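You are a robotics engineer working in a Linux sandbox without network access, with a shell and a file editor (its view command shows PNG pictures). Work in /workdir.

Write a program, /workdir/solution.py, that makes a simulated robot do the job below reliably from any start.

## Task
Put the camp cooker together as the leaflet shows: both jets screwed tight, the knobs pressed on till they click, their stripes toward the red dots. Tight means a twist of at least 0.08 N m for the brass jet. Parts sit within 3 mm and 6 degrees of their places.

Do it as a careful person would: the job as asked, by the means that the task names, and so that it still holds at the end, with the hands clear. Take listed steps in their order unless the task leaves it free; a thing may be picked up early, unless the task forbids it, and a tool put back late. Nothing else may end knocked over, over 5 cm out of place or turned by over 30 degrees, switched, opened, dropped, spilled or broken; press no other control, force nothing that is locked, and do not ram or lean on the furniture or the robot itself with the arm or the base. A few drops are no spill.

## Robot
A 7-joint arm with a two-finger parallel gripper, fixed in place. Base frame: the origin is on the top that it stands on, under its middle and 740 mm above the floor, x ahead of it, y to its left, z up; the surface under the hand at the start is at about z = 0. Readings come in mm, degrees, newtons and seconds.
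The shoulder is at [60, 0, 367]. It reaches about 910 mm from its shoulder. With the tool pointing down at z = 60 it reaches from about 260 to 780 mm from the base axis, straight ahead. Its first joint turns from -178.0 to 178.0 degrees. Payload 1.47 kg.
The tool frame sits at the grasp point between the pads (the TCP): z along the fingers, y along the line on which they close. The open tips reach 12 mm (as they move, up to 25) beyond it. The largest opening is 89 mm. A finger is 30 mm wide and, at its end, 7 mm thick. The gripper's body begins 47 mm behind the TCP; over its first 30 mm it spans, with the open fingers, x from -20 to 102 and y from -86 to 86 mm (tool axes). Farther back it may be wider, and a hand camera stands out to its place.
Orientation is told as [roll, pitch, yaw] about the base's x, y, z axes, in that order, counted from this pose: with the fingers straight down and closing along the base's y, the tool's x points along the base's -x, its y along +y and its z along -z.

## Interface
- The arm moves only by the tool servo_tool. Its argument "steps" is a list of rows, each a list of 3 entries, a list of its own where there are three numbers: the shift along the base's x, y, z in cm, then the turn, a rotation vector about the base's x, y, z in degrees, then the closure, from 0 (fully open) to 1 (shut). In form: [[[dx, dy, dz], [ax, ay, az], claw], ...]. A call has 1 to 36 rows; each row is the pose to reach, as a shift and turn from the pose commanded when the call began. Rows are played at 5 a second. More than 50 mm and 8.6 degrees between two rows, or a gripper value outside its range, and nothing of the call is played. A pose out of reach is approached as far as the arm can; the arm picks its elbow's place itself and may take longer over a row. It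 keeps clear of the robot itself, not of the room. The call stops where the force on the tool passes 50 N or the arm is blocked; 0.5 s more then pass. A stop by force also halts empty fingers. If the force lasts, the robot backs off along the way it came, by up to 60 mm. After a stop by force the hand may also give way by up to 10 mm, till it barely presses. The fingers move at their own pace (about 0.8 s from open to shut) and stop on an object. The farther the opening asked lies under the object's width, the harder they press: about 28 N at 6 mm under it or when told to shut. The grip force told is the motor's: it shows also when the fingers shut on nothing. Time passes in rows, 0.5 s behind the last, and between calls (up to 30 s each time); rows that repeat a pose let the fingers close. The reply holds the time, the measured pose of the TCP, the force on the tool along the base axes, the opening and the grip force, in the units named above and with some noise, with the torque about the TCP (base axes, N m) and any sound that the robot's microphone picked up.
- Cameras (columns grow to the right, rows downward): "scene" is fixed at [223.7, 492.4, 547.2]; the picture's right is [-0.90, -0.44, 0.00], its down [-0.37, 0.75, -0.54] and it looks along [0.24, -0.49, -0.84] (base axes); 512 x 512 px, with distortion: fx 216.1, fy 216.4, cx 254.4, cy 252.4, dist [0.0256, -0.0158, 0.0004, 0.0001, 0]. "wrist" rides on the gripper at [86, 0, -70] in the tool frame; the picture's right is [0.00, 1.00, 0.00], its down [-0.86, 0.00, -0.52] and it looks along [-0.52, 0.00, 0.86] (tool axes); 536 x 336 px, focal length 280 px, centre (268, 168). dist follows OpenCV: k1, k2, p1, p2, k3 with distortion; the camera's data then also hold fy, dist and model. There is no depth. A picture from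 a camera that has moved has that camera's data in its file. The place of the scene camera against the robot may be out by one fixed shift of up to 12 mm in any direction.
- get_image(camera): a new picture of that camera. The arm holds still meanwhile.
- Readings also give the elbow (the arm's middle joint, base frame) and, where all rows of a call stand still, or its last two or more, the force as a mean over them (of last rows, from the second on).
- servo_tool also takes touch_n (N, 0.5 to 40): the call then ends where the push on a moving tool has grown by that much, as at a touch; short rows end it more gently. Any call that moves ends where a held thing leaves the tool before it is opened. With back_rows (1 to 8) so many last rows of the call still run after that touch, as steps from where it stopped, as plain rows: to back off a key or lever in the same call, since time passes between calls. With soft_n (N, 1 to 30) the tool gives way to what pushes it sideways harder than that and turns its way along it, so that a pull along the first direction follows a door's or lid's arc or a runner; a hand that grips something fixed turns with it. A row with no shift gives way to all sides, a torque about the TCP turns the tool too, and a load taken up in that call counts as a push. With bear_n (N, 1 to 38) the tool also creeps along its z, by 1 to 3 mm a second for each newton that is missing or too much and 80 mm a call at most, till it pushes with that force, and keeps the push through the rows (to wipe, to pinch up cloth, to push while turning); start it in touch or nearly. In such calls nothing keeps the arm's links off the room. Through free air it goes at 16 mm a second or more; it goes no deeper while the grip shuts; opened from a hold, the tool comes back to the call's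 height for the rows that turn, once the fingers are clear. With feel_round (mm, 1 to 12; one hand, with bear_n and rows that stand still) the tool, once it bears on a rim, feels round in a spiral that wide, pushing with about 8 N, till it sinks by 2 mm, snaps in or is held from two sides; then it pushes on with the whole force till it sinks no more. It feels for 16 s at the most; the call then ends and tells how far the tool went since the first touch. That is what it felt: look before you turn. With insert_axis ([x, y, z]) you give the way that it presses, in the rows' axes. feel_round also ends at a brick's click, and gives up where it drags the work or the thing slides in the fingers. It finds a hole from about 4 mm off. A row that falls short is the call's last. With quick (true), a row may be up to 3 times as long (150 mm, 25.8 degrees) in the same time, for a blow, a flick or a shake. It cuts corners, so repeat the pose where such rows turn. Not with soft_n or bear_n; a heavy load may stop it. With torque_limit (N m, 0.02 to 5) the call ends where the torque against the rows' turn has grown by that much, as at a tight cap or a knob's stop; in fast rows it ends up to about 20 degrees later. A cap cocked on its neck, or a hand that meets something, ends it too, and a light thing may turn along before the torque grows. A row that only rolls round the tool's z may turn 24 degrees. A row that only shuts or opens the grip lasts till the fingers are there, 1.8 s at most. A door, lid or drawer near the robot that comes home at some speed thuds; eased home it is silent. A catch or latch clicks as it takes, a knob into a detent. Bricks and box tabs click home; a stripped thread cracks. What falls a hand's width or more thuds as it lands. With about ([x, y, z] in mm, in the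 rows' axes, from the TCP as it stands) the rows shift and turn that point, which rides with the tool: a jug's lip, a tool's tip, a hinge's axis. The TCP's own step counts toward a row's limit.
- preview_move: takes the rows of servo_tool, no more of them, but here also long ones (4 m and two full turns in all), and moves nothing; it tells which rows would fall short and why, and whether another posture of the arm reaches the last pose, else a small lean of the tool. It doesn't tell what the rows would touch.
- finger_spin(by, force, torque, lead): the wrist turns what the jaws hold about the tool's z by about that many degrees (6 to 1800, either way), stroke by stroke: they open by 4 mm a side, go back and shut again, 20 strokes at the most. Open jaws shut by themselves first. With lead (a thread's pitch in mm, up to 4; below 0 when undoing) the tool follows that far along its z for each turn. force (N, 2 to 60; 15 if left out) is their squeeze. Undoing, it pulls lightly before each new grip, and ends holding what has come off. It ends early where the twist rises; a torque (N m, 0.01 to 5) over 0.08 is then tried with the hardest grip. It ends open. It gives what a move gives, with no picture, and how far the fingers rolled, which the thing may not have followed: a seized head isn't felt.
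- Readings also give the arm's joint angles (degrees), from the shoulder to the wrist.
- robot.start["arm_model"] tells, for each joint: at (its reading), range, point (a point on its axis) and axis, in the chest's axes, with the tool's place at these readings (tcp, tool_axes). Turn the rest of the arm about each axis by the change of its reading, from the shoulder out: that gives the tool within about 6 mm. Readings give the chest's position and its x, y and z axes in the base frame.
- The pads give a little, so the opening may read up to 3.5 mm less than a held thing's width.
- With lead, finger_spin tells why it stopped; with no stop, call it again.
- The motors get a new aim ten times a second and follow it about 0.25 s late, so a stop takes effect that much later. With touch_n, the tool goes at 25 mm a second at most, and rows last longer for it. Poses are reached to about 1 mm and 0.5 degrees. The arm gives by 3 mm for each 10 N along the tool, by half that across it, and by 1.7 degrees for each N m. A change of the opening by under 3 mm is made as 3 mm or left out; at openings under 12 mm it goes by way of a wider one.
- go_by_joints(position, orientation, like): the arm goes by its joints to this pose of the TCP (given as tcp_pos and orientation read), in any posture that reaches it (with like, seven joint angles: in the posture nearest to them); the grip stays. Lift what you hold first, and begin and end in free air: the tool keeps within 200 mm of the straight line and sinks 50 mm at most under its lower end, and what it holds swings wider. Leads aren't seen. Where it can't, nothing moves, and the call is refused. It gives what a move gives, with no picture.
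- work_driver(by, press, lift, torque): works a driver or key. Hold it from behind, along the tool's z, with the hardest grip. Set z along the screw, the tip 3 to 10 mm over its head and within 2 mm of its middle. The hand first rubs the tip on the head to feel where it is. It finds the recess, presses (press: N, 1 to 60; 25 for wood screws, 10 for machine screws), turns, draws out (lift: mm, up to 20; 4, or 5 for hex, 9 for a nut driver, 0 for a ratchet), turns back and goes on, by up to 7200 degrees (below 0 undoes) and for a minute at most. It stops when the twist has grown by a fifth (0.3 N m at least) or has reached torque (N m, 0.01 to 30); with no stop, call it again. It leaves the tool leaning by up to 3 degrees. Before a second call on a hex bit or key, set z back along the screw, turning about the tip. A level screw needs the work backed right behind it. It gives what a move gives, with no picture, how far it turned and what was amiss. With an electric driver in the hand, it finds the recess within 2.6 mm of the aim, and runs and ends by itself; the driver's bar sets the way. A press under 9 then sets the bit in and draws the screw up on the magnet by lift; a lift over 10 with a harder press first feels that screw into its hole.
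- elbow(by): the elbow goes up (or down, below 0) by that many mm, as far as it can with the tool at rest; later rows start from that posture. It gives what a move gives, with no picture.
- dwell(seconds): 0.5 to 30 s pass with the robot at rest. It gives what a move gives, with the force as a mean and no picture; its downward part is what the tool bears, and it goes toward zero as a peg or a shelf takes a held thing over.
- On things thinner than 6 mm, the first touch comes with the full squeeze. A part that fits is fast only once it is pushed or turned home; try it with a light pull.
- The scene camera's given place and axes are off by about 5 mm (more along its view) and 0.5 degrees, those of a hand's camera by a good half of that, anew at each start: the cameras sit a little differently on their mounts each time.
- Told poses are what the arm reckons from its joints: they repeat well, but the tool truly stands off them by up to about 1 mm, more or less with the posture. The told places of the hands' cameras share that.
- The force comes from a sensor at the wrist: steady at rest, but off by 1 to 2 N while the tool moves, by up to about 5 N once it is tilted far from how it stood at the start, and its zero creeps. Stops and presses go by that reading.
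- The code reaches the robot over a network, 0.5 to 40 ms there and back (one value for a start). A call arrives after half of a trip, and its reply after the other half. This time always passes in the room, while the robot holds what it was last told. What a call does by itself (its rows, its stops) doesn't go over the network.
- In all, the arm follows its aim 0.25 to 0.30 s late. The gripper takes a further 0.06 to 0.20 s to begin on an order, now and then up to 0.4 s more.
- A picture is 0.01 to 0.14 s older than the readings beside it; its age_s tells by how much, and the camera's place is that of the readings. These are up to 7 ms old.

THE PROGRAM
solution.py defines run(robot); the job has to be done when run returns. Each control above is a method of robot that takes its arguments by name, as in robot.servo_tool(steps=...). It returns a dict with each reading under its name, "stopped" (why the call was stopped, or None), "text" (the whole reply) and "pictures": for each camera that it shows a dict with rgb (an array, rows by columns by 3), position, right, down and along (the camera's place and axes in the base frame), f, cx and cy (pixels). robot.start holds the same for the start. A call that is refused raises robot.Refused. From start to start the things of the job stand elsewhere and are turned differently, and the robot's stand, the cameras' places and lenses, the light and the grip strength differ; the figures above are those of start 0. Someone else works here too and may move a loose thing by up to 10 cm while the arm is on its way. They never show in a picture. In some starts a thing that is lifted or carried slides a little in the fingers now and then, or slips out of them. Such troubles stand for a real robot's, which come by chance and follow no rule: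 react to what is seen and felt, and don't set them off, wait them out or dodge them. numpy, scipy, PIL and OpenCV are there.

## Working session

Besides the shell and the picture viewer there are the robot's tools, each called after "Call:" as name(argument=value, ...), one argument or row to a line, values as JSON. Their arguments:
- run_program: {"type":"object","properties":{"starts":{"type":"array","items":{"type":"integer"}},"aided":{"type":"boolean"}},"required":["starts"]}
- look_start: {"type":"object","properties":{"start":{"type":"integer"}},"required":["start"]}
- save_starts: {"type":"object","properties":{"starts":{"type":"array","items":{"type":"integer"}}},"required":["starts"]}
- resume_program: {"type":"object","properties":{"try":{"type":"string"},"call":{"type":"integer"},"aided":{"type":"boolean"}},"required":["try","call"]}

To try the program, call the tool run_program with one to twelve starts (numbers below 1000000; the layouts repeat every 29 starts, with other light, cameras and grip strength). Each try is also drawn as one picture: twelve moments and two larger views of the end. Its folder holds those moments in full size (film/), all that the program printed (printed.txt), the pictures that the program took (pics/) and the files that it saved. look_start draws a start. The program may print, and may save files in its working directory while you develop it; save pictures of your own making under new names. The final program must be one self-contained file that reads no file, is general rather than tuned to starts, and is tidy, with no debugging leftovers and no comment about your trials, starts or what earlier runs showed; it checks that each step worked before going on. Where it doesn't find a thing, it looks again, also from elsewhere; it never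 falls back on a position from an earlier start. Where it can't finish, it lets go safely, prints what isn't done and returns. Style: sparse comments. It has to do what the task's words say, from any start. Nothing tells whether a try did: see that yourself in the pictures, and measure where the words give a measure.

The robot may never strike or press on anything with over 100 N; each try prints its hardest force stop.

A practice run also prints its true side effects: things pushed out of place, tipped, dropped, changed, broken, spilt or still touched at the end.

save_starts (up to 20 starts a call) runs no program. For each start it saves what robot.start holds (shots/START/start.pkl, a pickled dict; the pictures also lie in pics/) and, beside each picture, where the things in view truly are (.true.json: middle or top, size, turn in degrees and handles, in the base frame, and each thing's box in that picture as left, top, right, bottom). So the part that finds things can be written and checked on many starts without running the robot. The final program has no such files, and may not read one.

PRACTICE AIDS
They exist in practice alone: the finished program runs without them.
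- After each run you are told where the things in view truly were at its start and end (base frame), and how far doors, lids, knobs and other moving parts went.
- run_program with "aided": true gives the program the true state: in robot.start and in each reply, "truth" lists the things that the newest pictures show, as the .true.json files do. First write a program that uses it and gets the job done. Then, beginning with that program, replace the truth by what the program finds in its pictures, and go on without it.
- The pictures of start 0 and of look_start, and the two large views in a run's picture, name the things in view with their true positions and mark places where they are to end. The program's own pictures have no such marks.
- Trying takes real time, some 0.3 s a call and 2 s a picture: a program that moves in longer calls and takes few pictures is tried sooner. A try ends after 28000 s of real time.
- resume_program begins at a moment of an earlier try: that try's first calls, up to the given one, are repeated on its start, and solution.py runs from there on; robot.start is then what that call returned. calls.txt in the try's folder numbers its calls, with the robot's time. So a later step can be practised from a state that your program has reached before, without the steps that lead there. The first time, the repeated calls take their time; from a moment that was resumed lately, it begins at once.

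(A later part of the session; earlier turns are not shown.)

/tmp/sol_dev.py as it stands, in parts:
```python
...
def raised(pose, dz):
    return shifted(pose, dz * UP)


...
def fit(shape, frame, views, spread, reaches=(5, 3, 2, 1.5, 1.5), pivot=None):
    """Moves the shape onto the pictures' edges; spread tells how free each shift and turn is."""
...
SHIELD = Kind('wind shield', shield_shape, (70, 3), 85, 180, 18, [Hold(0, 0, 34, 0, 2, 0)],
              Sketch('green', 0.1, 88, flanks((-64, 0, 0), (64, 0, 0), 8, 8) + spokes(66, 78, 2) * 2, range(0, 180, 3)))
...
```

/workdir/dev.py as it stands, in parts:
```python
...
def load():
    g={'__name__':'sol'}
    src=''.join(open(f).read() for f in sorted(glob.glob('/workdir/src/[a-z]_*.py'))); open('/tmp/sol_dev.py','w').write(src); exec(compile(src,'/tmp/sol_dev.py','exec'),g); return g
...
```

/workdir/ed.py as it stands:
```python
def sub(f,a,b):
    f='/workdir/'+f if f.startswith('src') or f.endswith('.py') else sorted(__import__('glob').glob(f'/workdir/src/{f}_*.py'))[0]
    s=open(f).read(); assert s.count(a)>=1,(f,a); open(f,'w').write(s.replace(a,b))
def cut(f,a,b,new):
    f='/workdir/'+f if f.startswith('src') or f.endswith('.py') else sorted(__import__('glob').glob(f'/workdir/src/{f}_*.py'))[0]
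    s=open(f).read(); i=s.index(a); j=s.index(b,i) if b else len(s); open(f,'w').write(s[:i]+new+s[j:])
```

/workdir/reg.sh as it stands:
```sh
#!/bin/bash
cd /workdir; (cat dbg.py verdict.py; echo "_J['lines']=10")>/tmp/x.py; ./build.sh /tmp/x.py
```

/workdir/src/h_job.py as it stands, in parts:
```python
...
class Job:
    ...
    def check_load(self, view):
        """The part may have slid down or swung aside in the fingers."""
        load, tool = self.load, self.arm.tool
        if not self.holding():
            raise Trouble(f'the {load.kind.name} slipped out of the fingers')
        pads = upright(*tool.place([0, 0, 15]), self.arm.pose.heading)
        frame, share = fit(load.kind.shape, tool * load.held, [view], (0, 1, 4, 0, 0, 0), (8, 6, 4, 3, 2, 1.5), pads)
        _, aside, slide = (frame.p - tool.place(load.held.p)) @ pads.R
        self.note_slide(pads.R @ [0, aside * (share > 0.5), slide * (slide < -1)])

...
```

```bash
cd /workdir && ./py <<'E'
from ed import *
sub('h',"""        frame, share = fit(load.kind.shape, tool * load.held, [view], (0, 1, 4, 0, 0, 0), (8, 6, 4, 3, 2, 1.5), pads)
""","""        fits = [fit(load.kind.shape, raised(tool * load.held, -down), [view], (0, 1, 4, 0, 0, 0), (8, 6, 4, 3, 2, 1.5), pads)
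                for down in ((0,) if load.kind is SHIELD else (0, 5, 10))]
        frame, share = max(fits, key=lambda found: found[1] + 0.2 * (found is fits[0]))
""")
E
./reg.sh; cat src/f_find.py src/g_room.py
```

```text
# ---------------------------------------------------------------- finding things

def tints(logs):
    red, green, blue = np.moveaxis(logs.astype(np.float32), -1, 0)
    yellow = (red + green) / 2 - blue
    return {'dark': -green, 'yellow': yellow, 'pale': -yellow,
            'green': (np.exp(green) - np.exp(red)) / np.exp(np.nanpercentile(green, 70))}


class TopView:
    """Pictures laid together on level planes, as if seen from straight above."""
    CELL, RIM = 2.0, 115

    def __init__(self, views, low, high):
        self.views, self.planes = views, {}
        self.points = np.stack(np.meshgrid(*(np.arange(a, b, self.CELL) for a, b in zip(low, high)), indexing='ij'), -1)

    def tints(self, z):
        if z not in self.planes:
            points, total, weights = np.insert(self.points, 2, z, axis=-1), 0.0, 1e-12
            for view in self.views:
                pixels, rays = view.project(points), points - view.camera.p
                weight = view.sample(view.free, pixels) * 1e5 * rays[..., 2] ** 8 / (rays ** 2).sum(-1) ** 5
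                total, weights = total + np.log(view.sample(view.rgb, pixels) + 8) * weight[..., None], weights + weight
            self.planes[z] = tints(np.where(weights[..., None] > 1e-6, total / weights[..., None], np.nan))
        return self.planes[z]

    def peaks(self, sketch, count, allowed=None):
        """The places that are most like the sketch, as (score, frame)."""
        tint = np.pad(self.tints(sketch.height)[sketch.tint] / sketch.contrast, self.RIM, constant_values=np.nan)
        rows, columns = self.points.shape[:2]
        best, yaws = np.full((rows, columns), -1, np.float32), np.zeros((rows, columns))
        for yaw in sketch.yaws:
            score = np.zeros_like(best)
            for (i, j, _), (k, m, _) in np.round(np.array(sketch.pairs) @ turn('z', yaw).T / self.CELL).astype(int) + self.RIM:
                score += cv2.patchNaNs(np.clip(tint[i:i + rows, j:j + columns] - tint[k:k + rows, m:m + columns], -1, 1), 0)
            score = cv2.GaussianBlur(score / len(sketch.pairs), (0, 0), 0.7)
            yaws[score > best] = yaw
            best = np.maximum(best, score)
        if allowed is not None:
            best[~allowed] = -1
        found = []
        while len(found) < count and best.max() > 0.3:
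            i, j = np.unravel_index(best.argmax(), best.shape)
            found.append((float(best[i, j]), upright(*self.points[i, j], 0, yaws[i, j])))
            best[max(i - 12, 0):i + 13, max(j - 12, 0):j + 13] = -1
        return found


def best_views(views, point, count=3):
    rays = np.array([point - view.camera.p for view in views])
    merit = [view.sees(point[None])[0] * ray[2] ** 4 / (ray @ ray) ** 3 for view, ray in zip(views, rays)]
    return [views[i] for i in np.argsort(merit)[::-1][:count] if merit[i] > 0.3 * max(merit)]


def measure(kind, frame, views, reaches=(4, 3, 2, 1.5)):
    """Fits a part that stands about at the frame; a knob is tried in all directions."""
    spread = (5, 5, 0, 0, 0, 8 if kind.symmetry else 0)
    turns = range(0, 360, 20) if kind is KNOB else [0]
    fits = [fit(kind.shape, frame * upright(0, 0, 0, yaw), views, spread, reaches) for yaw in turns]
    return max(fits, key=lambda f: f[1] + (stripe_light(f[0], views) if kind is KNOB else 0))


def stripe_light(frame, views):
    """About 1 where the knob's white stripe shows, and 0 where it doesn't."""
    points = frame.place([[(x, 0, 25) for x in (4, 7.5, 11)], [(x, 0, 25) for x in (-4, -7.5, -11)]])
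    lit, plain = np.mean([np.log(view.sample(view.rgb, view.project(points)).min(-1) + 20) for view in views], axis=0)
    return float(np.clip(lit - plain.mean(), 0, 1.2).mean())


def face_tint(place, view):
    """How much greener the face of a shield at the place is than the cooker behind it."""
    behind = -45 * np.sign(place.local(view.camera.p)[1])
    points = place.place([[(x, y, z) for x in range(-50, 51, 4)] for y, z in ((0, 44), (behind, 30))])
    red, green, _ = np.moveaxis(np.log(view.sample(view.rgb, view.project(points)) + 20), -1, 0)
    face, cooker = (np.median(tint[seen]) if seen.any() else 0 for tint, seen in zip(green - red, view.sees(points)))
    return face - cooker


def bead_offset(place, view):
    """How far a shield's bead stands to the side of its place, or None where no bead shows."""
    asides = np.arange(-14, 14.1, 0.5)
    points = place.place([[(x, y, 82) for x in range(-64, 65, 4)] for y in asides])
    green = view.sample(tints(np.log(view.rgb + 8))['green'], view.project(points))
    merit = np.clip(np.minimum(green[7:-11], green[11:-7]) - np.maximum(green[:-18], green[18:]), -0.05, 0.1).mean(1)
    return asides[9 + merit.argmax()] if merit.max() > 0.035 else None


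Part = namedtuple('Part', 'kind frame')


def find_parts(top, wanted, allowed):
    """Up to the wanted number of each kind, from the surest down."""
    candidates = []
    for kind in {kind.name: kind for kind in wanted}.values():
        for score, frame in top.peaks(kind.sketch, wanted.count(kind) + 4, allowed):
            views = best_views(top.views, frame.p + kind.height * UP)
            if not views:
                continue
            frame, share = measure(kind, raised(frame, RACK_FLOOR * (kind is SHIELD)), views)
            if score > 0.45 and share > 0.4:
                candidates.append((score * share, Part(kind, frame)))
    parts, wanted = [], list(wanted)
    for _, part in sorted(candidates, key=lambda c: -c[0]):
        apart = all(np.linalg.norm((part.frame.p - p.frame.p)[:2]) > max(min(part.kind.half), min(p.kind.half), 20) for p in parts)
        if apart and part.kind in wanted:
            wanted.remove(part.kind)
            parts.append(part)
    return parts


# ---------------------------------------------------------------- keeping clear
# A block stands on the table and is a row of: x, y, yaw, half length, half width, corner radius, top.

STAND_BLOCKS = [(-30, 41.5, 0, 167, 171.5, 0, 100), (60, 0, 0, 0, 0, 65, 420)]
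CASE_BLOCKS = ([(6, 0, 0, 178, 105, 0, DECK)] + [(x, y, yaw, 74, 6, 0, SLOT_TOP) for x, y, yaw in SLOTS]
               + [(x, y, 0, 0, 0, radius, top) for x in SIDES
                  for y, radius, top in ((BURNER_Y, 14.5, 69), (BURNER_Y, 2.5, 77), (SPINDLE_Y, 3, 67))]
               + [(x + dx, BURNER_Y + dy, 0, 0, 0, 7, 63) for x in SIDES for dx, dy in CORNERS])
LEAFLET_BLOCKS = [(0, (193 + y) / 2, 0, 212, (193 - y) / 2, 0, min(268, 2 * y + 30)) for y in range(0, 135, 15)]
RACK_BLOCKS = [(0, 0, 0, 58, 22, 0, 21)]
DETOUR = 6.0


def blocks_at(rows, frame):
    rows = np.array(rows, float)
    rows[:, [0, 1, 6]] = upright(*frame.p, frame.yaw).place(rows[:, [0, 1, 6]])
    rows[:, 2] += frame.yaw
    return rows


def distances(blocks, points):
    """How far each point is beside each block near by, and how far above its top."""
    middle = points[:, :2].mean(0)
    span = np.linalg.norm(points[:, :2] - middle, axis=1).max() + 40
    near = np.linalg.norm(blocks[:, :2] - middle, axis=1) < span + np.hypot(blocks[:, 3], blocks[:, 4]) + blocks[:, 5]
    x, y, yaw, length, width, radius, top = blocks[near & (blocks[:, 6] + 70 > points[:, 2].min())].T
    dx, dy, cos, sin = points[:, :1] - x, points[:, 1:2] - y, np.cos(np.radians(yaw)), np.sin(np.radians(yaw))
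    u, v = np.abs(dx * cos + dy * sin) - length, np.abs(dy * cos - dx * sin) - width
    return np.hypot(np.maximum(u, 0), np.maximum(v, 0)) + np.minimum(np.maximum(u, v), 0) - radius, points[:, 2:] - top


def gap(blocks, points):
    """The least distance of the points from the blocks; heights are better known, so they count threefold."""
    beside, above = distances(blocks, points)
    return np.maximum(beside, 3 * above).min(initial=40)


def hand_points(opening):
    """The hand's undersides, from the fingertips up to the wrist, in the tool's frame."""
    inner, tip = opening / 2, finger_reach(opening)
    faces = ((-15, 15, inner, inner + 7, tip, 5), (-15, 15, inner + 7, inner + 15, tip - 17, 8),
             (-15, 15, inner + 15, inner + 26, tip - 45, 10), (-22, 22, 0, inner + 42, -44, 15),
             (22, 103, 0, 13, -63, 7), (-40, 40, 0, 75, -75, 20), (-55, 55, 0, 75, -130, 28), (-70, 70, 0, 70, -200, 35))
    return np.array([(x, side * y, z) for x0, x1, y0, y1, z, step in faces for side in (-1, 1)
                     for x in np.linspace(x0, x1, int((x1 - x0) / step) + 2) for y in np.linspace(y0, y1, int((y1 - y0) / step) + 2)])


def grasp_pose(hold, frame, spin, lean):
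    """The tool's pose for a hold on a part at the frame, with the hold turned by spin about the part's axis."""
    heading = frame.yaw + spin + hold.heading
    R, tip = axes(heading, lean), finger_reach(hold.width)
    p = (frame * upright(0, 0, 0, spin)).place([hold.x, hold.y, 0]) - R @ [hold.shift * np.clip(lean / 15, -1, 1), 0, tip - 6]
    p[2] = frame.p[2] + hold.tips - (R @ [15 * np.sign(lean), 0, tip])[2]
    return Pose(p, heading, lean)


def side_look(shield):
    """A pose from which both ends of a shield and one of its faces show."""
    bearing = polar(shield.p)[1]
    heading = bearing + wrap(shield.yaw + 90 - bearing, 180)
    return Pose(shield.p + 160 * UP - 45 * unit(heading), heading, 0.0)


def best_spin(kind, hold, frame, lean, blocks, lift):
    """The cheapest way round to take or leave a part at the frame, as (cost, spin)."""
    hand, best = hand_points(hold.width + kind.slack), (np.inf, 0)
    for spin in range(0, 360, kind.symmetry or 10):
        pose = grasp_pose(hold, frame, spin, lean)
        tight = max(strain(pose), strain(raised(pose, lift)))
        cost = (twist(pose) / 90) ** 2 + tight
        if abs(twist(pose)) < 155 and tight < 25 and cost < best[0]:
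            room = gap(blocks, tool_at(pose).place(hand))
            if room > 1:
                best = min(best, (cost + max(0, 12 - room) ** 2 / 5, spin))
    return best


Plan = namedtuple('Plan', 'cost part seat hold lean take leave')


def plan_move(part, seat, blocks, holds, leans):
    """The cheapest hold, lean and turns that bring the part to the seat."""
    best = Plan(np.inf, part, seat, None, 0, 0, 0)
    for lean in leans:
        for hold in holds:
            cost = abs(lean) / 3 + (lean / 12) ** 2
            if cost < best.cost:
                taking, take = best_spin(part.kind, hold, part.frame, lean, blocks, 10)
                leaving, leave = best_spin(part.kind, hold, seat, lean, blocks, part.kind.entry + 5)
                if cost + taking + leaving < best.cost:
                    best = Plan(cost + taking + leaving, part, seat, hold, lean, take, leave)
    return best


def plan_seating(part, seat, blocks):
    return plan_move(part, seat, blocks, part.kind.holds, part.kind.leans)


def free_spots(table, blocks):
    """Spots among the known places on the table, the roomiest and handiest first, as (cost, spot)."""
    hull = cv2.convexHull(np.array(table, np.float32)[:, :2].copy())
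    spots = [from_polar(radius, bearing, 0) for radius in range(300, 640, 30) for bearing in range(-88, 89, 4)]
    patch = np.vstack([circle(radius, 0, 16)[:, :3] for radius in (0, 25, 50)])
    return sorted(((40 - gap(blocks, patch + spot) + abs(polar(spot)[0] - 380) / 20, spot) for spot in spots
                   if cv2.pointPolygonTest(hull, spot[:2].tolist(), False) > 0), key=lambda s: s[0])


def plan_detour(part, seat, blocks, table):
    """Sets the part down on a free spot, turned so that it can be seated from there."""
    best = Plan(np.inf, part, seat, None, 0, 0, 0)
    for _, spot in free_spots(table, blocks)[:3]:
        for yaw in (90, -90):
            rest = upright(*spot, polar(spot)[1] + yaw)
            if gap(blocks, rest.place(part.kind.points)) > 15:
                plan = plan_move(part, rest, blocks, part.kind.holds + part.kind.spare_holds, LEANS)
                cost = plan.cost + plan_seating(Part(part.kind, rest), seat, blocks).cost + DETOUR
                if cost < best.cost:
                    best = plan._replace(cost=cost)
    return best


def rise(pose, z):
    """Poses that go up to the height z, or as straight up as the arm can."""
    top = raised(pose, max(z - pose.p[2], 0))
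    return [eased(q) for q in straight(pose, top, 20) + [top]]


# A gait: the length of a row, the clearance over things and over the table, and how widely and keenly things are avoided.
Gait = namedtuple('Gait', 'step over floor berth care')
EMPTY, LADEN = Gait(45, 35, 75, 90, 0.1), Gait(22, 12, 38, 12, 1.0)


def clear_height(pose, points, blocks, gait):
    """The least height at which the points are clear of the table and of all blocks near by."""
    for limit in (-np.inf, 0):
        placed = tool_at(eased(pose)).place(points)
        beside, above = distances(blocks, placed)
        need = gait.over - above[beside < 0.6 * gait.step]
        pose = raised(pose, need.max(initial=max(gait.floor - placed[:, 2].min(), limit)))
    return pose.p[2]


def track(a, b, blocks, margin, care):
    """A smooth curve over the table from a to b; the more care, the farther it goes round things."""
    xs, ys = np.arange(40, 760, 10), np.arange(-720, 720, 10)
    cells = np.array([(x, y, 0) for x in xs for y in ys], float)
    beside, above = distances(blocks, cells)
    height, radius = (-above * (beside < margin)).max(1), polar(cells.T)[0]
    toll = 1 + care * (2 * (height > 0) + np.minimum(height, 150) / 25) + np.maximum(270 - radius, 0) / 10 + np.maximum(radius - 500, 0) / 30
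    toll[np.abs(cells[:, 1]) > 690] = 1e6
    steps = [(i, j) for i in range(-2, 3) for j in range(-2, 3) if np.gcd(i, j) == 1]
    graph = diags([toll * np.hypot(i, j) for i, j in steps], [i * len(ys) + j for i, j in steps], (len(cells), len(cells)))
    first, last = (np.linalg.norm(cells[:, :2] - p[:2], axis=1).argmin() for p in (a, b))
    _, onward = dijkstra(graph, indices=last, return_predecessors=True)
    curve = [a[:2]]
    while first != last:
        first = onward[first]
        curve.append(cells[first, :2])
    return np.vstack([a[:2], gaussian_filter1d(np.array(curve[:-1] + [b[:2]]), 1.5, axis=0, mode='nearest')[1:-1], b[:2]])


def route(start, goal, centre, points, blocks, gait):
    """Poses that take the hand's points from start to goal, following the height of what lies under the centre's track."""
    a, b = (tool_at(q).place(centre) for q in (start, goal))
    curve = track(a, b, blocks, gait.berth, gait.care)
    along = np.cumsum([0, *np.linalg.norm(np.diff(curve, axis=0), axis=1) + 1e-6])
    first, last = (np.array([twist(q) + polar(q.p)[1] - polar(p)[1], q.lean, q.roll]) for q, p in ((start, a), (goal, b)))
    times = np.linspace(0, 1, int(max(1.2 * along[-1] / gait.step, np.linalg.norm(last - first) / 7)) + 2)
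    poses = []
    for t in times:
        p = np.array([*(np.interp(t * along[-1], along, c) for c in curve.T), gait.floor])
        angles = first + t * (last - first) + [polar(p)[1], 0, 0]
        poses.append(Pose(p - axes(*angles) @ centre, *angles))
    heights = np.array([clear_height(q, points, blocks, gait) for q in poses])
    heights[[0, -1]] = np.maximum(heights[[0, -1]], [start.p[2], goal.p[2]])
    apart = np.abs(np.subtract.outer(*[np.arange(len(times))] * 2))
    heights = (heights - 0.9 * gait.step * np.maximum(apart - 1, 0)).max(1)
    way = [eased(raised(q, z - q.p[2])) for q, z in zip(poses, heights)]
    return rise(start, heights[0]) + way[1:] + rise(goal, heights[-1])[::-1] + [goal, goal]
```

Call:
run_program(
  starts=[73,76,87,88,89,90,91,92],
  aided=true,
)

```text
start 73: the program ran to its end; ended at 1053 s after 505 calls; force stops 0; side effects: none; picture: runs/071_start73/film.png
truly, at the start (base frame, mm): cooker case middle [267.0, -3.0, 39.0], turned -94.0 degrees; drip dish middle [135.0, 457.0, 7.0], turned -9.0 degrees; large burner ring middle [339.0, -389.0, 17.0], turned 84.0 degrees; large burner cap middle [209.0, -401.0, 8.0], turned 179.0 degrees; pan support middle [137.0, 262.0, 31.0], turned -17.0 degrees; drip dish middle [370.0, -291.0, 7.0], turned -81.0 degrees; small burner ring middle [83.0, -467.0, 17.0], turned 169.0 degrees; small burner cap middle [228.0, -290.0, 8.0], turned 23.0 degrees; pan support middle [458.0, -413.0, 31.0], turned -96.0 degrees; wind shield middle [291.0, 283.0, 49.0], turned -98.0 degrees; wind shield middle [332.0, 277.0, 49.0], turned -98.0 degrees; wind shield middle [374.0, 271.0, 49.0], turned -98.0 degrees; wind shield middle [415.0, 266.0, 49.0], turned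 -98.0 degrees; brass jet middle [195.0, -225.0, 7.0], turned -41.0 degrees; gas knob middle [10.0, -226.0, 13.0], turned -66.0 degrees; brass jet middle [108.0, -245.0, 7.0], turned 6.0 degrees
truly, at the end (base frame, mm): cooker case middle [266.0, -3.0, 39.0], turned -94.0 degrees; drip dish middle [274.0, -76.0, 62.0], turned -113.0 degrees; large burner ring middle [284.0, 84.0, 74.0], turned 150.0 degrees; large burner cap middle [284.0, 83.0, 93.0], turned -94.0 degrees; pan support middle [283.0, 83.0, 86.0], turned -94.0 degrees; drip dish middle [284.0, 82.0, 62.0], turned -24.0 degrees; small burner ring middle [274.0, -77.0, 74.0], turned -125.0 degrees; small burner cap middle [274.0, -77.0, 93.0], turned 59.0 degrees; pan support middle [274.0, -77.0, 86.0], turned -93.0 degrees; wind shield middle [363.0, 74.0, 98.0], turned -94.0 degrees; wind shield middle [356.0, -78.0, 98.0], turned 86.0 degrees; wind shield middle [265.0, -157.0, 98.0], turned 177.0 degrees; wind shield middle [285.0, 161.0, 98.0], turned 176.0 degrees; gas knob middle [180.0, -71.0, 70.0], turned -94.0 degrees; gas knob middle [190.0, 89.0, 70.0], turned -93.0 degrees; cooker leaflet middle [610.0, -50.0, 133.0], turned -86.0 degrees
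tilts [3, 0, 0, 2]
VERDICT 10 gas knob [160.   -0.1   0. ] tilt 0 yaw -0
[51 #14 69s] SURVEY 16 of 16 [270.1   3.4   0. ] -93.7 [ 2.   1.3  1.  -0.2  0.1 -0.2  0.   0.1  0.2] [518. -5
[311 #55 695s] GAS KNOB [  10.4 -225.7] cost 23 lean 0 detour r231 b-102 t4 r390 b-88 t-30
END 1053.5 todo []

start 76: the program ran to its end; ended at 989 s after 469 calls; force stops 0; side effects: none; picture: runs/071_start76/film.png
truly, at the start (base frame, mm): cooker case middle [363.0, 155.0, 39.0], turned -89.0 degrees; drip dish middle [74.0, 474.0, 7.0], turned -146.0 degrees; large burner ring middle [170.0, -142.0, 17.0], turned 61.0 degrees; large burner cap middle [245.0, -230.0, 8.0], turned -75.0 degrees; pan support middle [113.0, 333.0, 31.0], turned 107.0 degrees; drip dish middle [385.0, -91.0, 7.0], turned -89.0 degrees; small burner ring middle [468.0, -315.0, 17.0], turned 18.0 degrees; small burner cap middle [356.0, -301.0, 8.0], turned 62.0 degrees; pan support middle [559.0, -194.0, 31.0], turned 88.0 degrees; wind shield middle [397.0, 444.0, 49.0], turned -70.0 degrees; wind shield middle [436.0, 458.0, 49.0], turned -70.0 degrees; wind shield middle [476.0, 473.0, 49.0], turned -70.0 degrees; wind shield middle [515.0, 487.0, 49.0], turned -70.0 degrees; brass jet middle [195.0, -327.0, 7.0], turned 44.0 degrees; gas knob middle [293.0, -108.0, 13.0], turned 141.0 degrees; brass jet middle [211.0, -39.0, 7.0], turned 174.0 degrees
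truly, at the end (base frame, mm): cooker case middle [363.0, 155.0, 39.0], turned -89.0 degrees; drip dish middle [376.0, 82.0, 62.0], turned 135.0 degrees; large burner ring middle [373.0, 241.0, 74.0], turned 149.0 degrees; large burner cap middle [373.0, 241.0, 93.0], turned 14.0 degrees; pan support middle [377.0, 82.0, 86.0], turned 1.0 degrees; drip dish middle [373.0, 242.0, 62.0], turned -57.0 degrees; small burner cap middle [376.0, 82.0, 93.0], turned 123.0 degrees; pan support middle [373.0, 241.0, 86.0], turned 91.0 degrees; wind shield middle [367.0, 323.0, 98.0], turned -179.0 degrees; wind shield middle [455.0, 240.0, 98.0], turned -89.0 degrees; wind shield middle [458.0, 89.0, 98.0], turned -89.0 degrees; wind shield middle [375.0, 2.0, 98.0], turned -179.0 degrees; gas knob middle [282.0, 80.0, 70.0], turned -89.0 degrees; gas knob middle [279.0, 240.0, 70.0], turned -88.0 degrees; cooker leaflet middle [644.0, 149.0, 133.0], turned -96.0 degrees
tilts [1, 0, 0, 0]
VERDICT 10 gas knob [159.8  -0.1   0. ] tilt 0 yaw -0
[51 #14 68s] SURVEY 16 of 16 [366.1 161.7   0. ] -88.5 [ 1.2 -0.3  2.8 -0.3  0.1  0.2 -0.  -0.  -0.1] [550. 16
[83 #17 227s] BRASS JET [211.5 -39.4] cost 16 lean 18 detour r154 b-14 t4 r448 b68 t0
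END 989.2 todo []

start 87: the program ran to its end; ended at 1175 s after 452 calls; force stops 0; side effects: none; picture: runs/071_start87/film.png
truly, at the start (base frame, mm): cooker case middle [272.0, 111.0, 39.0], turned -98.0 degrees; drip dish middle [69.0, 416.0, 7.0], turned -103.0 degrees; large burner ring middle [509.0, -414.0, 17.0], turned 88.0 degrees; large burner cap middle [179.0, -181.0, 8.0], turned -58.0 degrees; pan support middle [220.0, 365.0, 31.0], turned -90.0 degrees; drip dish middle [446.0, -167.0, 7.0], turned -93.0 degrees; small burner ring middle [342.0, -170.0, 17.0], turned -148.0 degrees; small burner cap middle [138.0, -302.0, 8.0], turned -93.0 degrees; pan support middle [463.0, -285.0, 31.0], turned 87.0 degrees; wind shield middle [400.0, 400.0, 49.0], turned -80.0 degrees; wind shield middle [442.0, 407.0, 49.0], turned -80.0 degrees; wind shield middle [483.0, 414.0, 49.0], turned -80.0 degrees; wind shield middle [524.0, 421.0, 49.0], turned -80.0 degrees; brass jet middle [241.0, -250.0, 7.0], turned 92.0 degrees; gas knob middle [264.0, -158.0, 13.0], turned -134.0 degrees; gas knob middle [448.0, 61.0, 13.0], turned 176.0 degrees
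truly, at the end (base frame, mm): cooker case middle [271.0, 111.0, 39.0], turned -99.0 degrees; drip dish middle [273.0, 38.0, 62.0], turned 170.0 degrees; large burner ring middle [536.0, -69.0, 25.0], turned -69.0 degrees; large burner cap middle [179.0, -181.0, 8.0], turned -58.0 degrees; pan support middle [220.0, 365.0, 31.0], turned -90.0 degrees; drip dish middle [296.0, 196.0, 62.0], turned 1.0 degrees; small burner ring middle [342.0, -170.0, 17.0], turned -148.0 degrees; small burner cap middle [138.0, -302.0, 8.0], turned -93.0 degrees; pan support middle [463.0, -285.0, 31.0], turned 87.0 degrees; wind shield middle [400.0, 400.0, 49.0], turned -80.0 degrees; wind shield middle [442.0, 407.0, 49.0], turned -80.0 degrees; wind shield middle [483.0, 414.0, 49.0], turned -80.0 degrees; wind shield middle [524.0, 421.0, 49.0], turned -80.0 degrees; brass jet middle [272.0, 37.0, 76.0], turned 159.0 degrees; gas knob middle [264.0, -158.0, 13.0], turned -134.0 degrees; brass jet middle [296.0, 195.0, 76.0], turned 49.0 degrees
Not done: large burner ring, small burner ring, large burner cap, small burner cap, pan support, pan support, gas knob, gas knob, wind shield, wind shield, wind shield, wind shield (something is in the way of the fallen large burner ring)
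tilts [2, 2, 2, 2]
VERDICT 4 large burner ring [226.  276.1 -48.9] tilt 67 yaw 0; 5 small burner ring [194.3  99.  -56.9] tilt 0 yaw 0; 6 large burner cap [389.1 -60.6 -84.9] tilt 0 yaw 0; 7 small burner cap [354.8 -83.5 -84.9] tilt 0 yaw 0; 8 pan support [-157.  -100.   -54.8] tilt 0 yaw 8; 9 pan support [-317.  -100.   -54.8] tilt 0 yaw 8; 10 gas knob [353.9 114.2 -56.9] tilt 0 yaw -36; 11 gas knob [193.9 114.2 -56.9] tilt 0 yaw -36; 12 wind shield [-138.1   76.9  -48.6] tilt 2 yaw -72; 13 wind shield [-222.1   -9.   -48.6] tilt 2 yaw 18; 14 wind shield [-373.9   -9.   -48.6] tilt 2 yaw 18; 15 wind shield [-457.9   76.9  -48.6] tilt 2 yaw -72
[55 #14 71s] SURVEY 16 of 16 [276.2 117.5   0. ] -98.4 [ 0.5  2.8 -2.5  0.1  0.1  0.   0.1 -0.   0. ] [544. 24
[170 #30 482s] TROUBLE stopped in row 5: the held thing left the tool; the commanded pose is now the measured 
[193 #38 531s] SEEK large burner ring 1.14 [549.    5.3  25.5] tilt 171 [(array([548.,   5.,  29.]), 143)]
[237 #52 614s] SEEK large burner ring 1.06 [550.1   4.5  27.1] tilt 167 [(array([548.,   5.,  29.]), 143)]
[237 #52 614s] REGRIP cost 60 [552.3  -1.8  32.1] tw -75 30 -> -50.0 0
[239 #52 628s] TROUBLE something is in the way of the fallen large burner ring
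[251 #56 652s] SEEK large burner ring 2.07 [541.7   4.8  17.2] tilt 180 []
[251 #56 652s] REGRIP cost 103 [540.4   0.1  24.2] tw 75 0 -> -50.0 0
[253 #56 670s] TROUBLE something is in the way of the fallen large burner ring
[265 #60 692s] SEEK large burner ring 2.08 [541.6   4.9  17.4] tilt 180 []
END 1175.3 todo ['large burner ring', 'small burner ring', 'large burner cap', 'small burner cap', 'pan support', 'pan support', 'gas knob', 'gas knob', 'wind shield', 'wind shield', 'wind shield', 'wind shield']

start 88: the program ran to its end; ended at 1016 s after 490 calls; force stops 0; side effects: none; picture: runs/071_start88/film.png
truly, at the start (base frame, mm): cooker case middle [351.0, 59.0, 39.0], turned -107.0 degrees; drip dish middle [312.0, 543.0, 7.0], turned 102.0 degrees; large burner ring middle [315.0, -477.0, 17.0], turned -54.0 degrees; large burner cap middle [165.0, -400.0, 8.0], turned -10.0 degrees; pan support middle [62.0, 320.0, 31.0], turned -16.0 degrees; drip dish middle [435.0, -272.0, 7.0], turned -112.0 degrees; small burner ring middle [247.0, -222.0, 17.0], turned 168.0 degrees; small burner cap middle [254.0, -380.0, 8.0], turned 148.0 degrees; pan support middle [450.0, -444.0, 31.0], turned 154.0 degrees; wind shield middle [244.0, 368.0, 49.0], turned -94.0 degrees; wind shield middle [286.0, 365.0, 49.0], turned -94.0 degrees; wind shield middle [328.0, 362.0, 49.0], turned -94.0 degrees; wind shield middle [370.0, 359.0, 49.0], turned -94.0 degrees; gas knob middle [22.0, -282.0, 13.0], turned -66.0 degrees; gas knob middle [540.0, -293.0, 13.0], turned 34.0 degrees; cooker leaflet middle [641.0, 10.0, 133.0], turned -89.0 degrees
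truly, at the end (base frame, mm): cooker case middle [350.0, 60.0, 39.0], turned -107.0 degrees; drip dish middle [387.0, 140.0, 62.0], turned 36.0 degrees; large burner ring middle [387.0, 139.0, 74.0], turned 29.0 degrees; large burner cap middle [387.0, 139.0, 93.0], turned 93.0 degrees; pan support middle [387.0, 139.0, 86.0], turned -107.0 degrees; drip dish middle [341.0, -14.0, 62.0], turned -90.0 degrees; small burner ring middle [341.0, -14.0, 74.0], turned -149.0 degrees; small burner cap middle [341.0, -14.0, 93.0], turned -159.0 degrees; pan support middle [341.0, -14.0, 86.0], turned 164.0 degrees; wind shield middle [420.0, -33.0, 98.0], turned -107.0 degrees; wind shield middle [312.0, -90.0, 98.0], turned 163.0 degrees; wind shield middle [406.0, 217.0, 98.0], turned 163.0 degrees; wind shield middle [464.0, 112.0, 98.0], turned -107.0 degrees; gas knob middle [250.0, 14.0, 70.0], turned -107.0 degrees; gas knob middle [297.0, 167.0, 70.0], turned -106.0 degrees; cooker leaflet middle [641.0, 10.0, 133.0], turned -89.0 degrees
tilts [0, 1, 0, 0]
VERDICT all right
[50 #14 68s] SURVEY 16 of 16 [355.5  65.    0. ] -106.9 [-0.1  0.5  2.5 -0.3  0.4  0.1  0.2  0.1  0.1] [548.  
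[77 #17 230s] BRASS JET [ 160.8 -166. ] cost 11 lean 9 detour r192 b-58 t-1 r298 b-72 t0
END 1016.2 todo []

start 89: the program ran to its end; ended at 1080 s after 509 calls; force stops 0; side effects: none; picture: runs/071_start89/film.png
truly, at the start (base frame, mm): cooker case middle [282.0, 26.0, 39.0], turned -95.0 degrees; drip dish middle [253.0, 495.0, 7.0], turned -72.0 degrees; large burner ring middle [72.0, -192.0, 17.0], turned -31.0 degrees; large burner cap middle [244.0, -416.0, 8.0], turned 52.0 degrees; pan support middle [156.0, 308.0, 31.0], turned 157.0 degrees; drip dish middle [428.0, -238.0, 7.0], turned -77.0 degrees; small burner ring middle [337.0, -281.0, 17.0], turned -89.0 degrees; small burner cap middle [170.0, -241.0, 8.0], turned 169.0 degrees; pan support middle [478.0, -408.0, 31.0], turned -92.0 degrees; wind shield middle [394.0, 342.0, 49.0], turned -87.0 degrees; wind shield middle [436.0, 344.0, 49.0], turned -87.0 degrees; wind shield middle [478.0, 346.0, 49.0], turned -87.0 degrees; wind shield middle [520.0, 348.0, 49.0], turned -87.0 degrees; brass jet middle [346.0, -191.0, 7.0], turned -21.0 degrees; gas knob middle [467.0, -121.0, 13.0], turned -47.0 degrees; brass jet middle [489.0, -326.0, 7.0], turned 168.0 degrees
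truly, at the end (base frame, mm): cooker case middle [281.0, 26.0, 39.0], turned -95.0 degrees; drip dish middle [288.0, -47.0, 62.0], turned -146.0 degrees; large burner ring middle [301.0, 112.0, 74.0], turned 84.0 degrees; large burner cap middle [301.0, 112.0, 93.0], turned 147.0 degrees; pan support middle [301.0, 112.0, 86.0], turned 85.0 degrees; drip dish middle [300.0, 113.0, 62.0], turned -31.0 degrees; small burner ring middle [287.0, -48.0, 74.0], turned -53.0 degrees; small burner cap middle [288.0, -48.0, 93.0], turned -135.0 degrees; pan support middle [288.0, -47.0, 86.0], turned -95.0 degrees; wind shield middle [302.0, 192.0, 98.0], turned 175.0 degrees; wind shield middle [368.0, -51.0, 98.0], turned 85.0 degrees; wind shield middle [278.0, -125.0, 98.0], turned 175.0 degrees; wind shield middle [382.0, 100.0, 98.0], turned -94.0 degrees; gas knob middle [207.0, 120.0, 70.0], turned -94.0 degrees; gas knob middle [194.0, -40.0, 70.0], turned -94.0 degrees; cooker leaflet middle [662.0, 14.0, 133.0], turned -96.0 degrees
tilts [0, 2, 2, 0]
VERDICT 11 gas knob [-160.2   -0.     0. ] tilt 0 yaw 1
[52 #14 69s] SURVEY 16 of 16 [285.6  32.8   0. ] -94.6 [ 3.7  1.4  3.5  0.1 -0.1 -0.1 -0.  -0.1  0.1] [566.  2
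[402 #71 903s] TROUBLE the shields are not where they were
[435 #81 941s] SURVEY 1 of 1 [285.   33.1  -0.2] -94.6 [ 3.7  1.4  3.5  0.1 -0.1 -0.1 -0.  -0.1  0.1] [566.  2
END 1080.4 todo []

start 90: the program ran to its end; ended at 1061 s after 505 calls; force stops 0; side effects: none; picture: runs/071_start90/film.png
truly, at the start (base frame, mm): cooker case middle [377.0, 146.0, 39.0], turned -97.0 degrees; drip dish middle [277.0, 563.0, 7.0], turned -166.0 degrees; large burner ring middle [397.0, -220.0, 17.0], turned -149.0 degrees; large burner cap middle [230.0, -324.0, 8.0], turned -14.0 degrees; pan support middle [70.0, 367.0, 31.0], turned 130.0 degrees; drip dish middle [593.0, -209.0, 7.0], turned 106.0 degrees; small burner ring middle [217.0, -209.0, 17.0], turned 101.0 degrees; small burner cap middle [278.0, -125.0, 8.0], turned -67.0 degrees; pan support middle [460.0, -361.0, 31.0], turned 35.0 degrees; wind shield middle [370.0, 492.0, 49.0], turned -88.0 degrees; wind shield middle [412.0, 493.0, 49.0], turned -88.0 degrees; wind shield middle [454.0, 495.0, 49.0], turned -88.0 degrees; wind shield middle [496.0, 496.0, 49.0], turned -88.0 degrees; brass jet middle [210.0, -10.0, 7.0], turned -108.0 degrees; gas knob middle [416.0, -83.0, 13.0], turned 5.0 degrees; brass jet middle [371.0, -120.0, 7.0], turned -3.0 degrees
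truly, at the end (base frame, mm): cooker case middle [377.0, 146.0, 39.0], turned -97.0 degrees; drip dish middle [380.0, 72.0, 62.0], turned 128.0 degrees; large burner ring middle [399.0, 231.0, 74.0], turned -85.0 degrees; large burner cap middle [399.0, 231.0, 93.0], turned 79.0 degrees; pan support middle [380.0, 72.0, 86.0], turned -6.0 degrees; drip dish middle [398.0, 230.0, 62.0], turned 139.0 degrees; small burner ring middle [380.0, 73.0, 74.0], turned 164.0 degrees; small burner cap middle [380.0, 72.0, 93.0], turned -23.0 degrees; pan support middle [399.0, 231.0, 86.0], turned 83.0 degrees; wind shield middle [403.0, 311.0, 98.0], turned 173.0 degrees; wind shield middle [478.0, 218.0, 98.0], turned -97.0 degrees; wind shield middle [367.0, -7.0, 98.0], turned 174.0 degrees; wind shield middle [462.0, 66.0, 98.0], turned -97.0 degrees; gas knob middle [305.0, 242.0, 70.0], turned -96.0 degrees; gas knob middle [287.0, 83.0, 70.0], turned -97.0 degrees; cooker leaflet middle [650.0, 112.0, 133.0], turned -96.0 degrees
tilts [0, 2, 0, 0]
VERDICT 11 gas knob [-160.    -0.3    0. ] tilt 0 yaw 1
[50 #14 71s] SURVEY 16 of 16 [380.8 152.2   0. ] -96.4 [ 0.4 -0.4  0.   0.   0.1  0.1 -0.  -0.  -0.1] [554. 12
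[79 #17 240s] BRASS JET [210.4 -10.8] cost 16 lean 18 detour r149 b-3 t-16 r418 b68 t0
[331 #57 730s] GAS KNOB [  89.5 -190.8] cost 11 lean 9 detour r191 b-81 t12 r388 b-40 t0
END 1060.9 todo []

start 91: the program ran to its end; ended at 1131 s after 537 calls; force stops 0; side effects: none; picture: runs/071_start91/film.png
truly, at the start (base frame, mm): cooker case middle [282.0, 174.0, 39.0], turned -101.0 degrees; drip dish middle [77.0, 551.0, 7.0], turned -175.0 degrees; large burner ring middle [437.0, -289.0, 17.0], turned -109.0 degrees; large burner cap middle [324.0, -318.0, 8.0], turned -120.0 degrees; pan support middle [210.0, 455.0, 31.0], turned -58.0 degrees; drip dish middle [463.0, -97.0, 7.0], turned -82.0 degrees; small burner ring middle [308.0, -142.0, 17.0], turned -98.0 degrees; small burner cap middle [621.0, -93.0, 8.0], turned -82.0 degrees; pan support middle [581.0, -261.0, 31.0], turned -139.0 degrees; wind shield middle [364.0, 471.0, 49.0], turned -88.0 degrees; wind shield middle [406.0, 472.0, 49.0], turned -88.0 degrees; wind shield middle [448.0, 473.0, 49.0], turned -88.0 degrees; wind shield middle [490.0, 474.0, 49.0], turned -88.0 degrees; brass jet middle [467.0, 120.0, 7.0], turned -27.0 degrees; gas knob middle [221.0, -55.0, 13.0], turned 162.0 degrees; brass jet middle [479.0, 30.0, 7.0], turned -156.0 degrees
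truly, at the end (base frame, mm): cooker case middle [282.0, 174.0, 39.0], turned -101.0 degrees; drip dish middle [280.0, 99.0, 62.0], turned 103.0 degrees; large burner ring middle [309.0, 256.0, 74.0], turned -28.0 degrees; large burner cap middle [310.0, 257.0, 93.0], turned -20.0 degrees; pan support middle [280.0, 100.0, 86.0], turned -101.0 degrees; drip dish middle [310.0, 256.0, 62.0], turned -3.0 degrees; small burner ring middle [280.0, 100.0, 74.0], turned -38.0 degrees; small burner cap middle [280.0, 100.0, 93.0], turned 48.0 degrees; pan support middle [310.0, 257.0, 86.0], turned -11.0 degrees; wind shield middle [322.0, 334.0, 98.0], turned 169.0 degrees; wind shield middle [361.0, 88.0, 98.0], turned -101.0 degrees; wind shield middle [260.0, 23.0, 98.0], turned 169.0 degrees; wind shield middle [390.0, 238.0, 98.0], turned -101.0 degrees; gas knob middle [187.0, 118.0, 70.0], turned -101.0 degrees; gas knob middle [218.0, 275.0, 70.0], turned -100.0 degrees; cooker leaflet middle [659.0, 184.0, 133.0], turned -92.0 degrees
tilts [2, 0, 1, 0]
VERDICT all right
[52 #14 72s] SURVEY 16 of 16 [286.8 180.3   0. ] -100.6 [-0.3 -0.9 -4.2  0.1  0.2  0.3  0.   0.1  0.1] [562. 1
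[147 #29 432s] TROUBLE the large burner ring was not gripped
[170 #37 483s] SEEK large burner ring 2.00 [ 480.2 -217.8   17.1] tilt 0 [(array([ 479., -218.,   17.]), 0)]
[299 #61 696s] GAS KNOB [ 111.1 -187.8] cost 11 lean 9 detour r192 b-74 t-10 r388 b-40 t30
[353 #66 789s] GAS KNOB [222.4 -55.7] cost 21 lean 12 detour r169 b-18 t6 r387 b-40 t0
END 1131.4 todo []

start 92: the program ran to its end; ended at 1145 s after 556 calls; force stops 0; side effects: none; picture: runs/071_start92/film.png
truly, at the start (base frame, mm): cooker case middle [277.0, 30.0, 39.0], turned -86.0 degrees; drip dish middle [176.0, 494.0, 7.0], turned 35.0 degrees; large burner ring middle [176.0, -433.0, 17.0], turned 87.0 degrees; large burner cap middle [522.0, -309.0, 8.0], turned -93.0 degrees; pan support middle [95.0, 298.0, 31.0], turned 49.0 degrees; drip dish middle [473.0, -113.0, 7.0], turned -86.0 degrees; small burner ring middle [342.0, -461.0, 17.0], turned -40.0 degrees; small burner cap middle [236.0, -268.0, 8.0], turned 124.0 degrees; pan support middle [424.0, -335.0, 31.0], turned -80.0 degrees; wind shield middle [344.0, 358.0, 49.0], turned -107.0 degrees; wind shield middle [384.0, 345.0, 49.0], turned -107.0 degrees; wind shield middle [424.0, 333.0, 49.0], turned -107.0 degrees; wind shield middle [464.0, 320.0, 49.0], turned -107.0 degrees; brass jet middle [359.0, -185.0, 7.0], turned -76.0 degrees; gas knob middle [536.0, -386.0, 13.0], turned 122.0 degrees; gas knob middle [501.0, 75.0, 13.0], turned -74.0 degrees
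truly, at the end (base frame, mm): cooker case middle [277.0, 30.0, 39.0], turned -85.0 degrees; drip dish middle [295.0, -42.0, 62.0], turned -41.0 degrees; large burner ring middle [281.0, 118.0, 74.0], turned -179.0 degrees; large burner cap middle [282.0, 118.0, 93.0], turned -48.0 degrees; pan support middle [281.0, 118.0, 86.0], turned 5.0 degrees; drip dish middle [282.0, 117.0, 62.0], turned -52.0 degrees; small burner ring middle [295.0, -42.0, 74.0], turned 15.0 degrees; small burner cap middle [295.0, -42.0, 93.0], turned 179.0 degrees; pan support middle [294.0, -42.0, 86.0], turned 4.0 degrees; wind shield middle [272.0, 196.0, 98.0], turned -175.0 degrees; wind shield middle [364.0, 120.0, 98.0], turned -85.0 degrees; wind shield middle [376.0, -31.0, 98.0], turned 95.0 degrees; wind shield middle [297.0, -122.0, 98.0], turned -175.0 degrees; gas knob middle [188.0, 110.0, 70.0], turned -85.0 degrees; gas knob middle [201.0, -49.0, 70.0], turned -85.0 degrees; cooker leaflet middle [661.0, 37.0, 133.0], turned -97.0 degrees
tilts [2, 0, 0, 0]
VERDICT all right
[52 #14 71s] SURVEY 16 of 16 [279.8  37.5   0. ] -85.6 [ 1.4 -0.3 -0.5  0.  -0.  -0.1  0.   0.   0.1] [564.  5
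[64 #15 106s] TROUBLE the brass jet was not gripped
[100 #23 163s] SEEK brass jet 1.97 [  66.  -198.5    6.7] tilt 0 [(array([  66., -198.,    7.]), 0)]
[124 #26 302s] BRASS JET [  65.9 -198.5] cost 10 lean 6 detour r197 b-88 t-1 r328 b-84 t0
[365 #66 790s] GAS KNOB [501.7  74.6] cost 16 lean 0 detour r447 b9 t35 r389 b-40 t-60
END 1145.0 todo []
```

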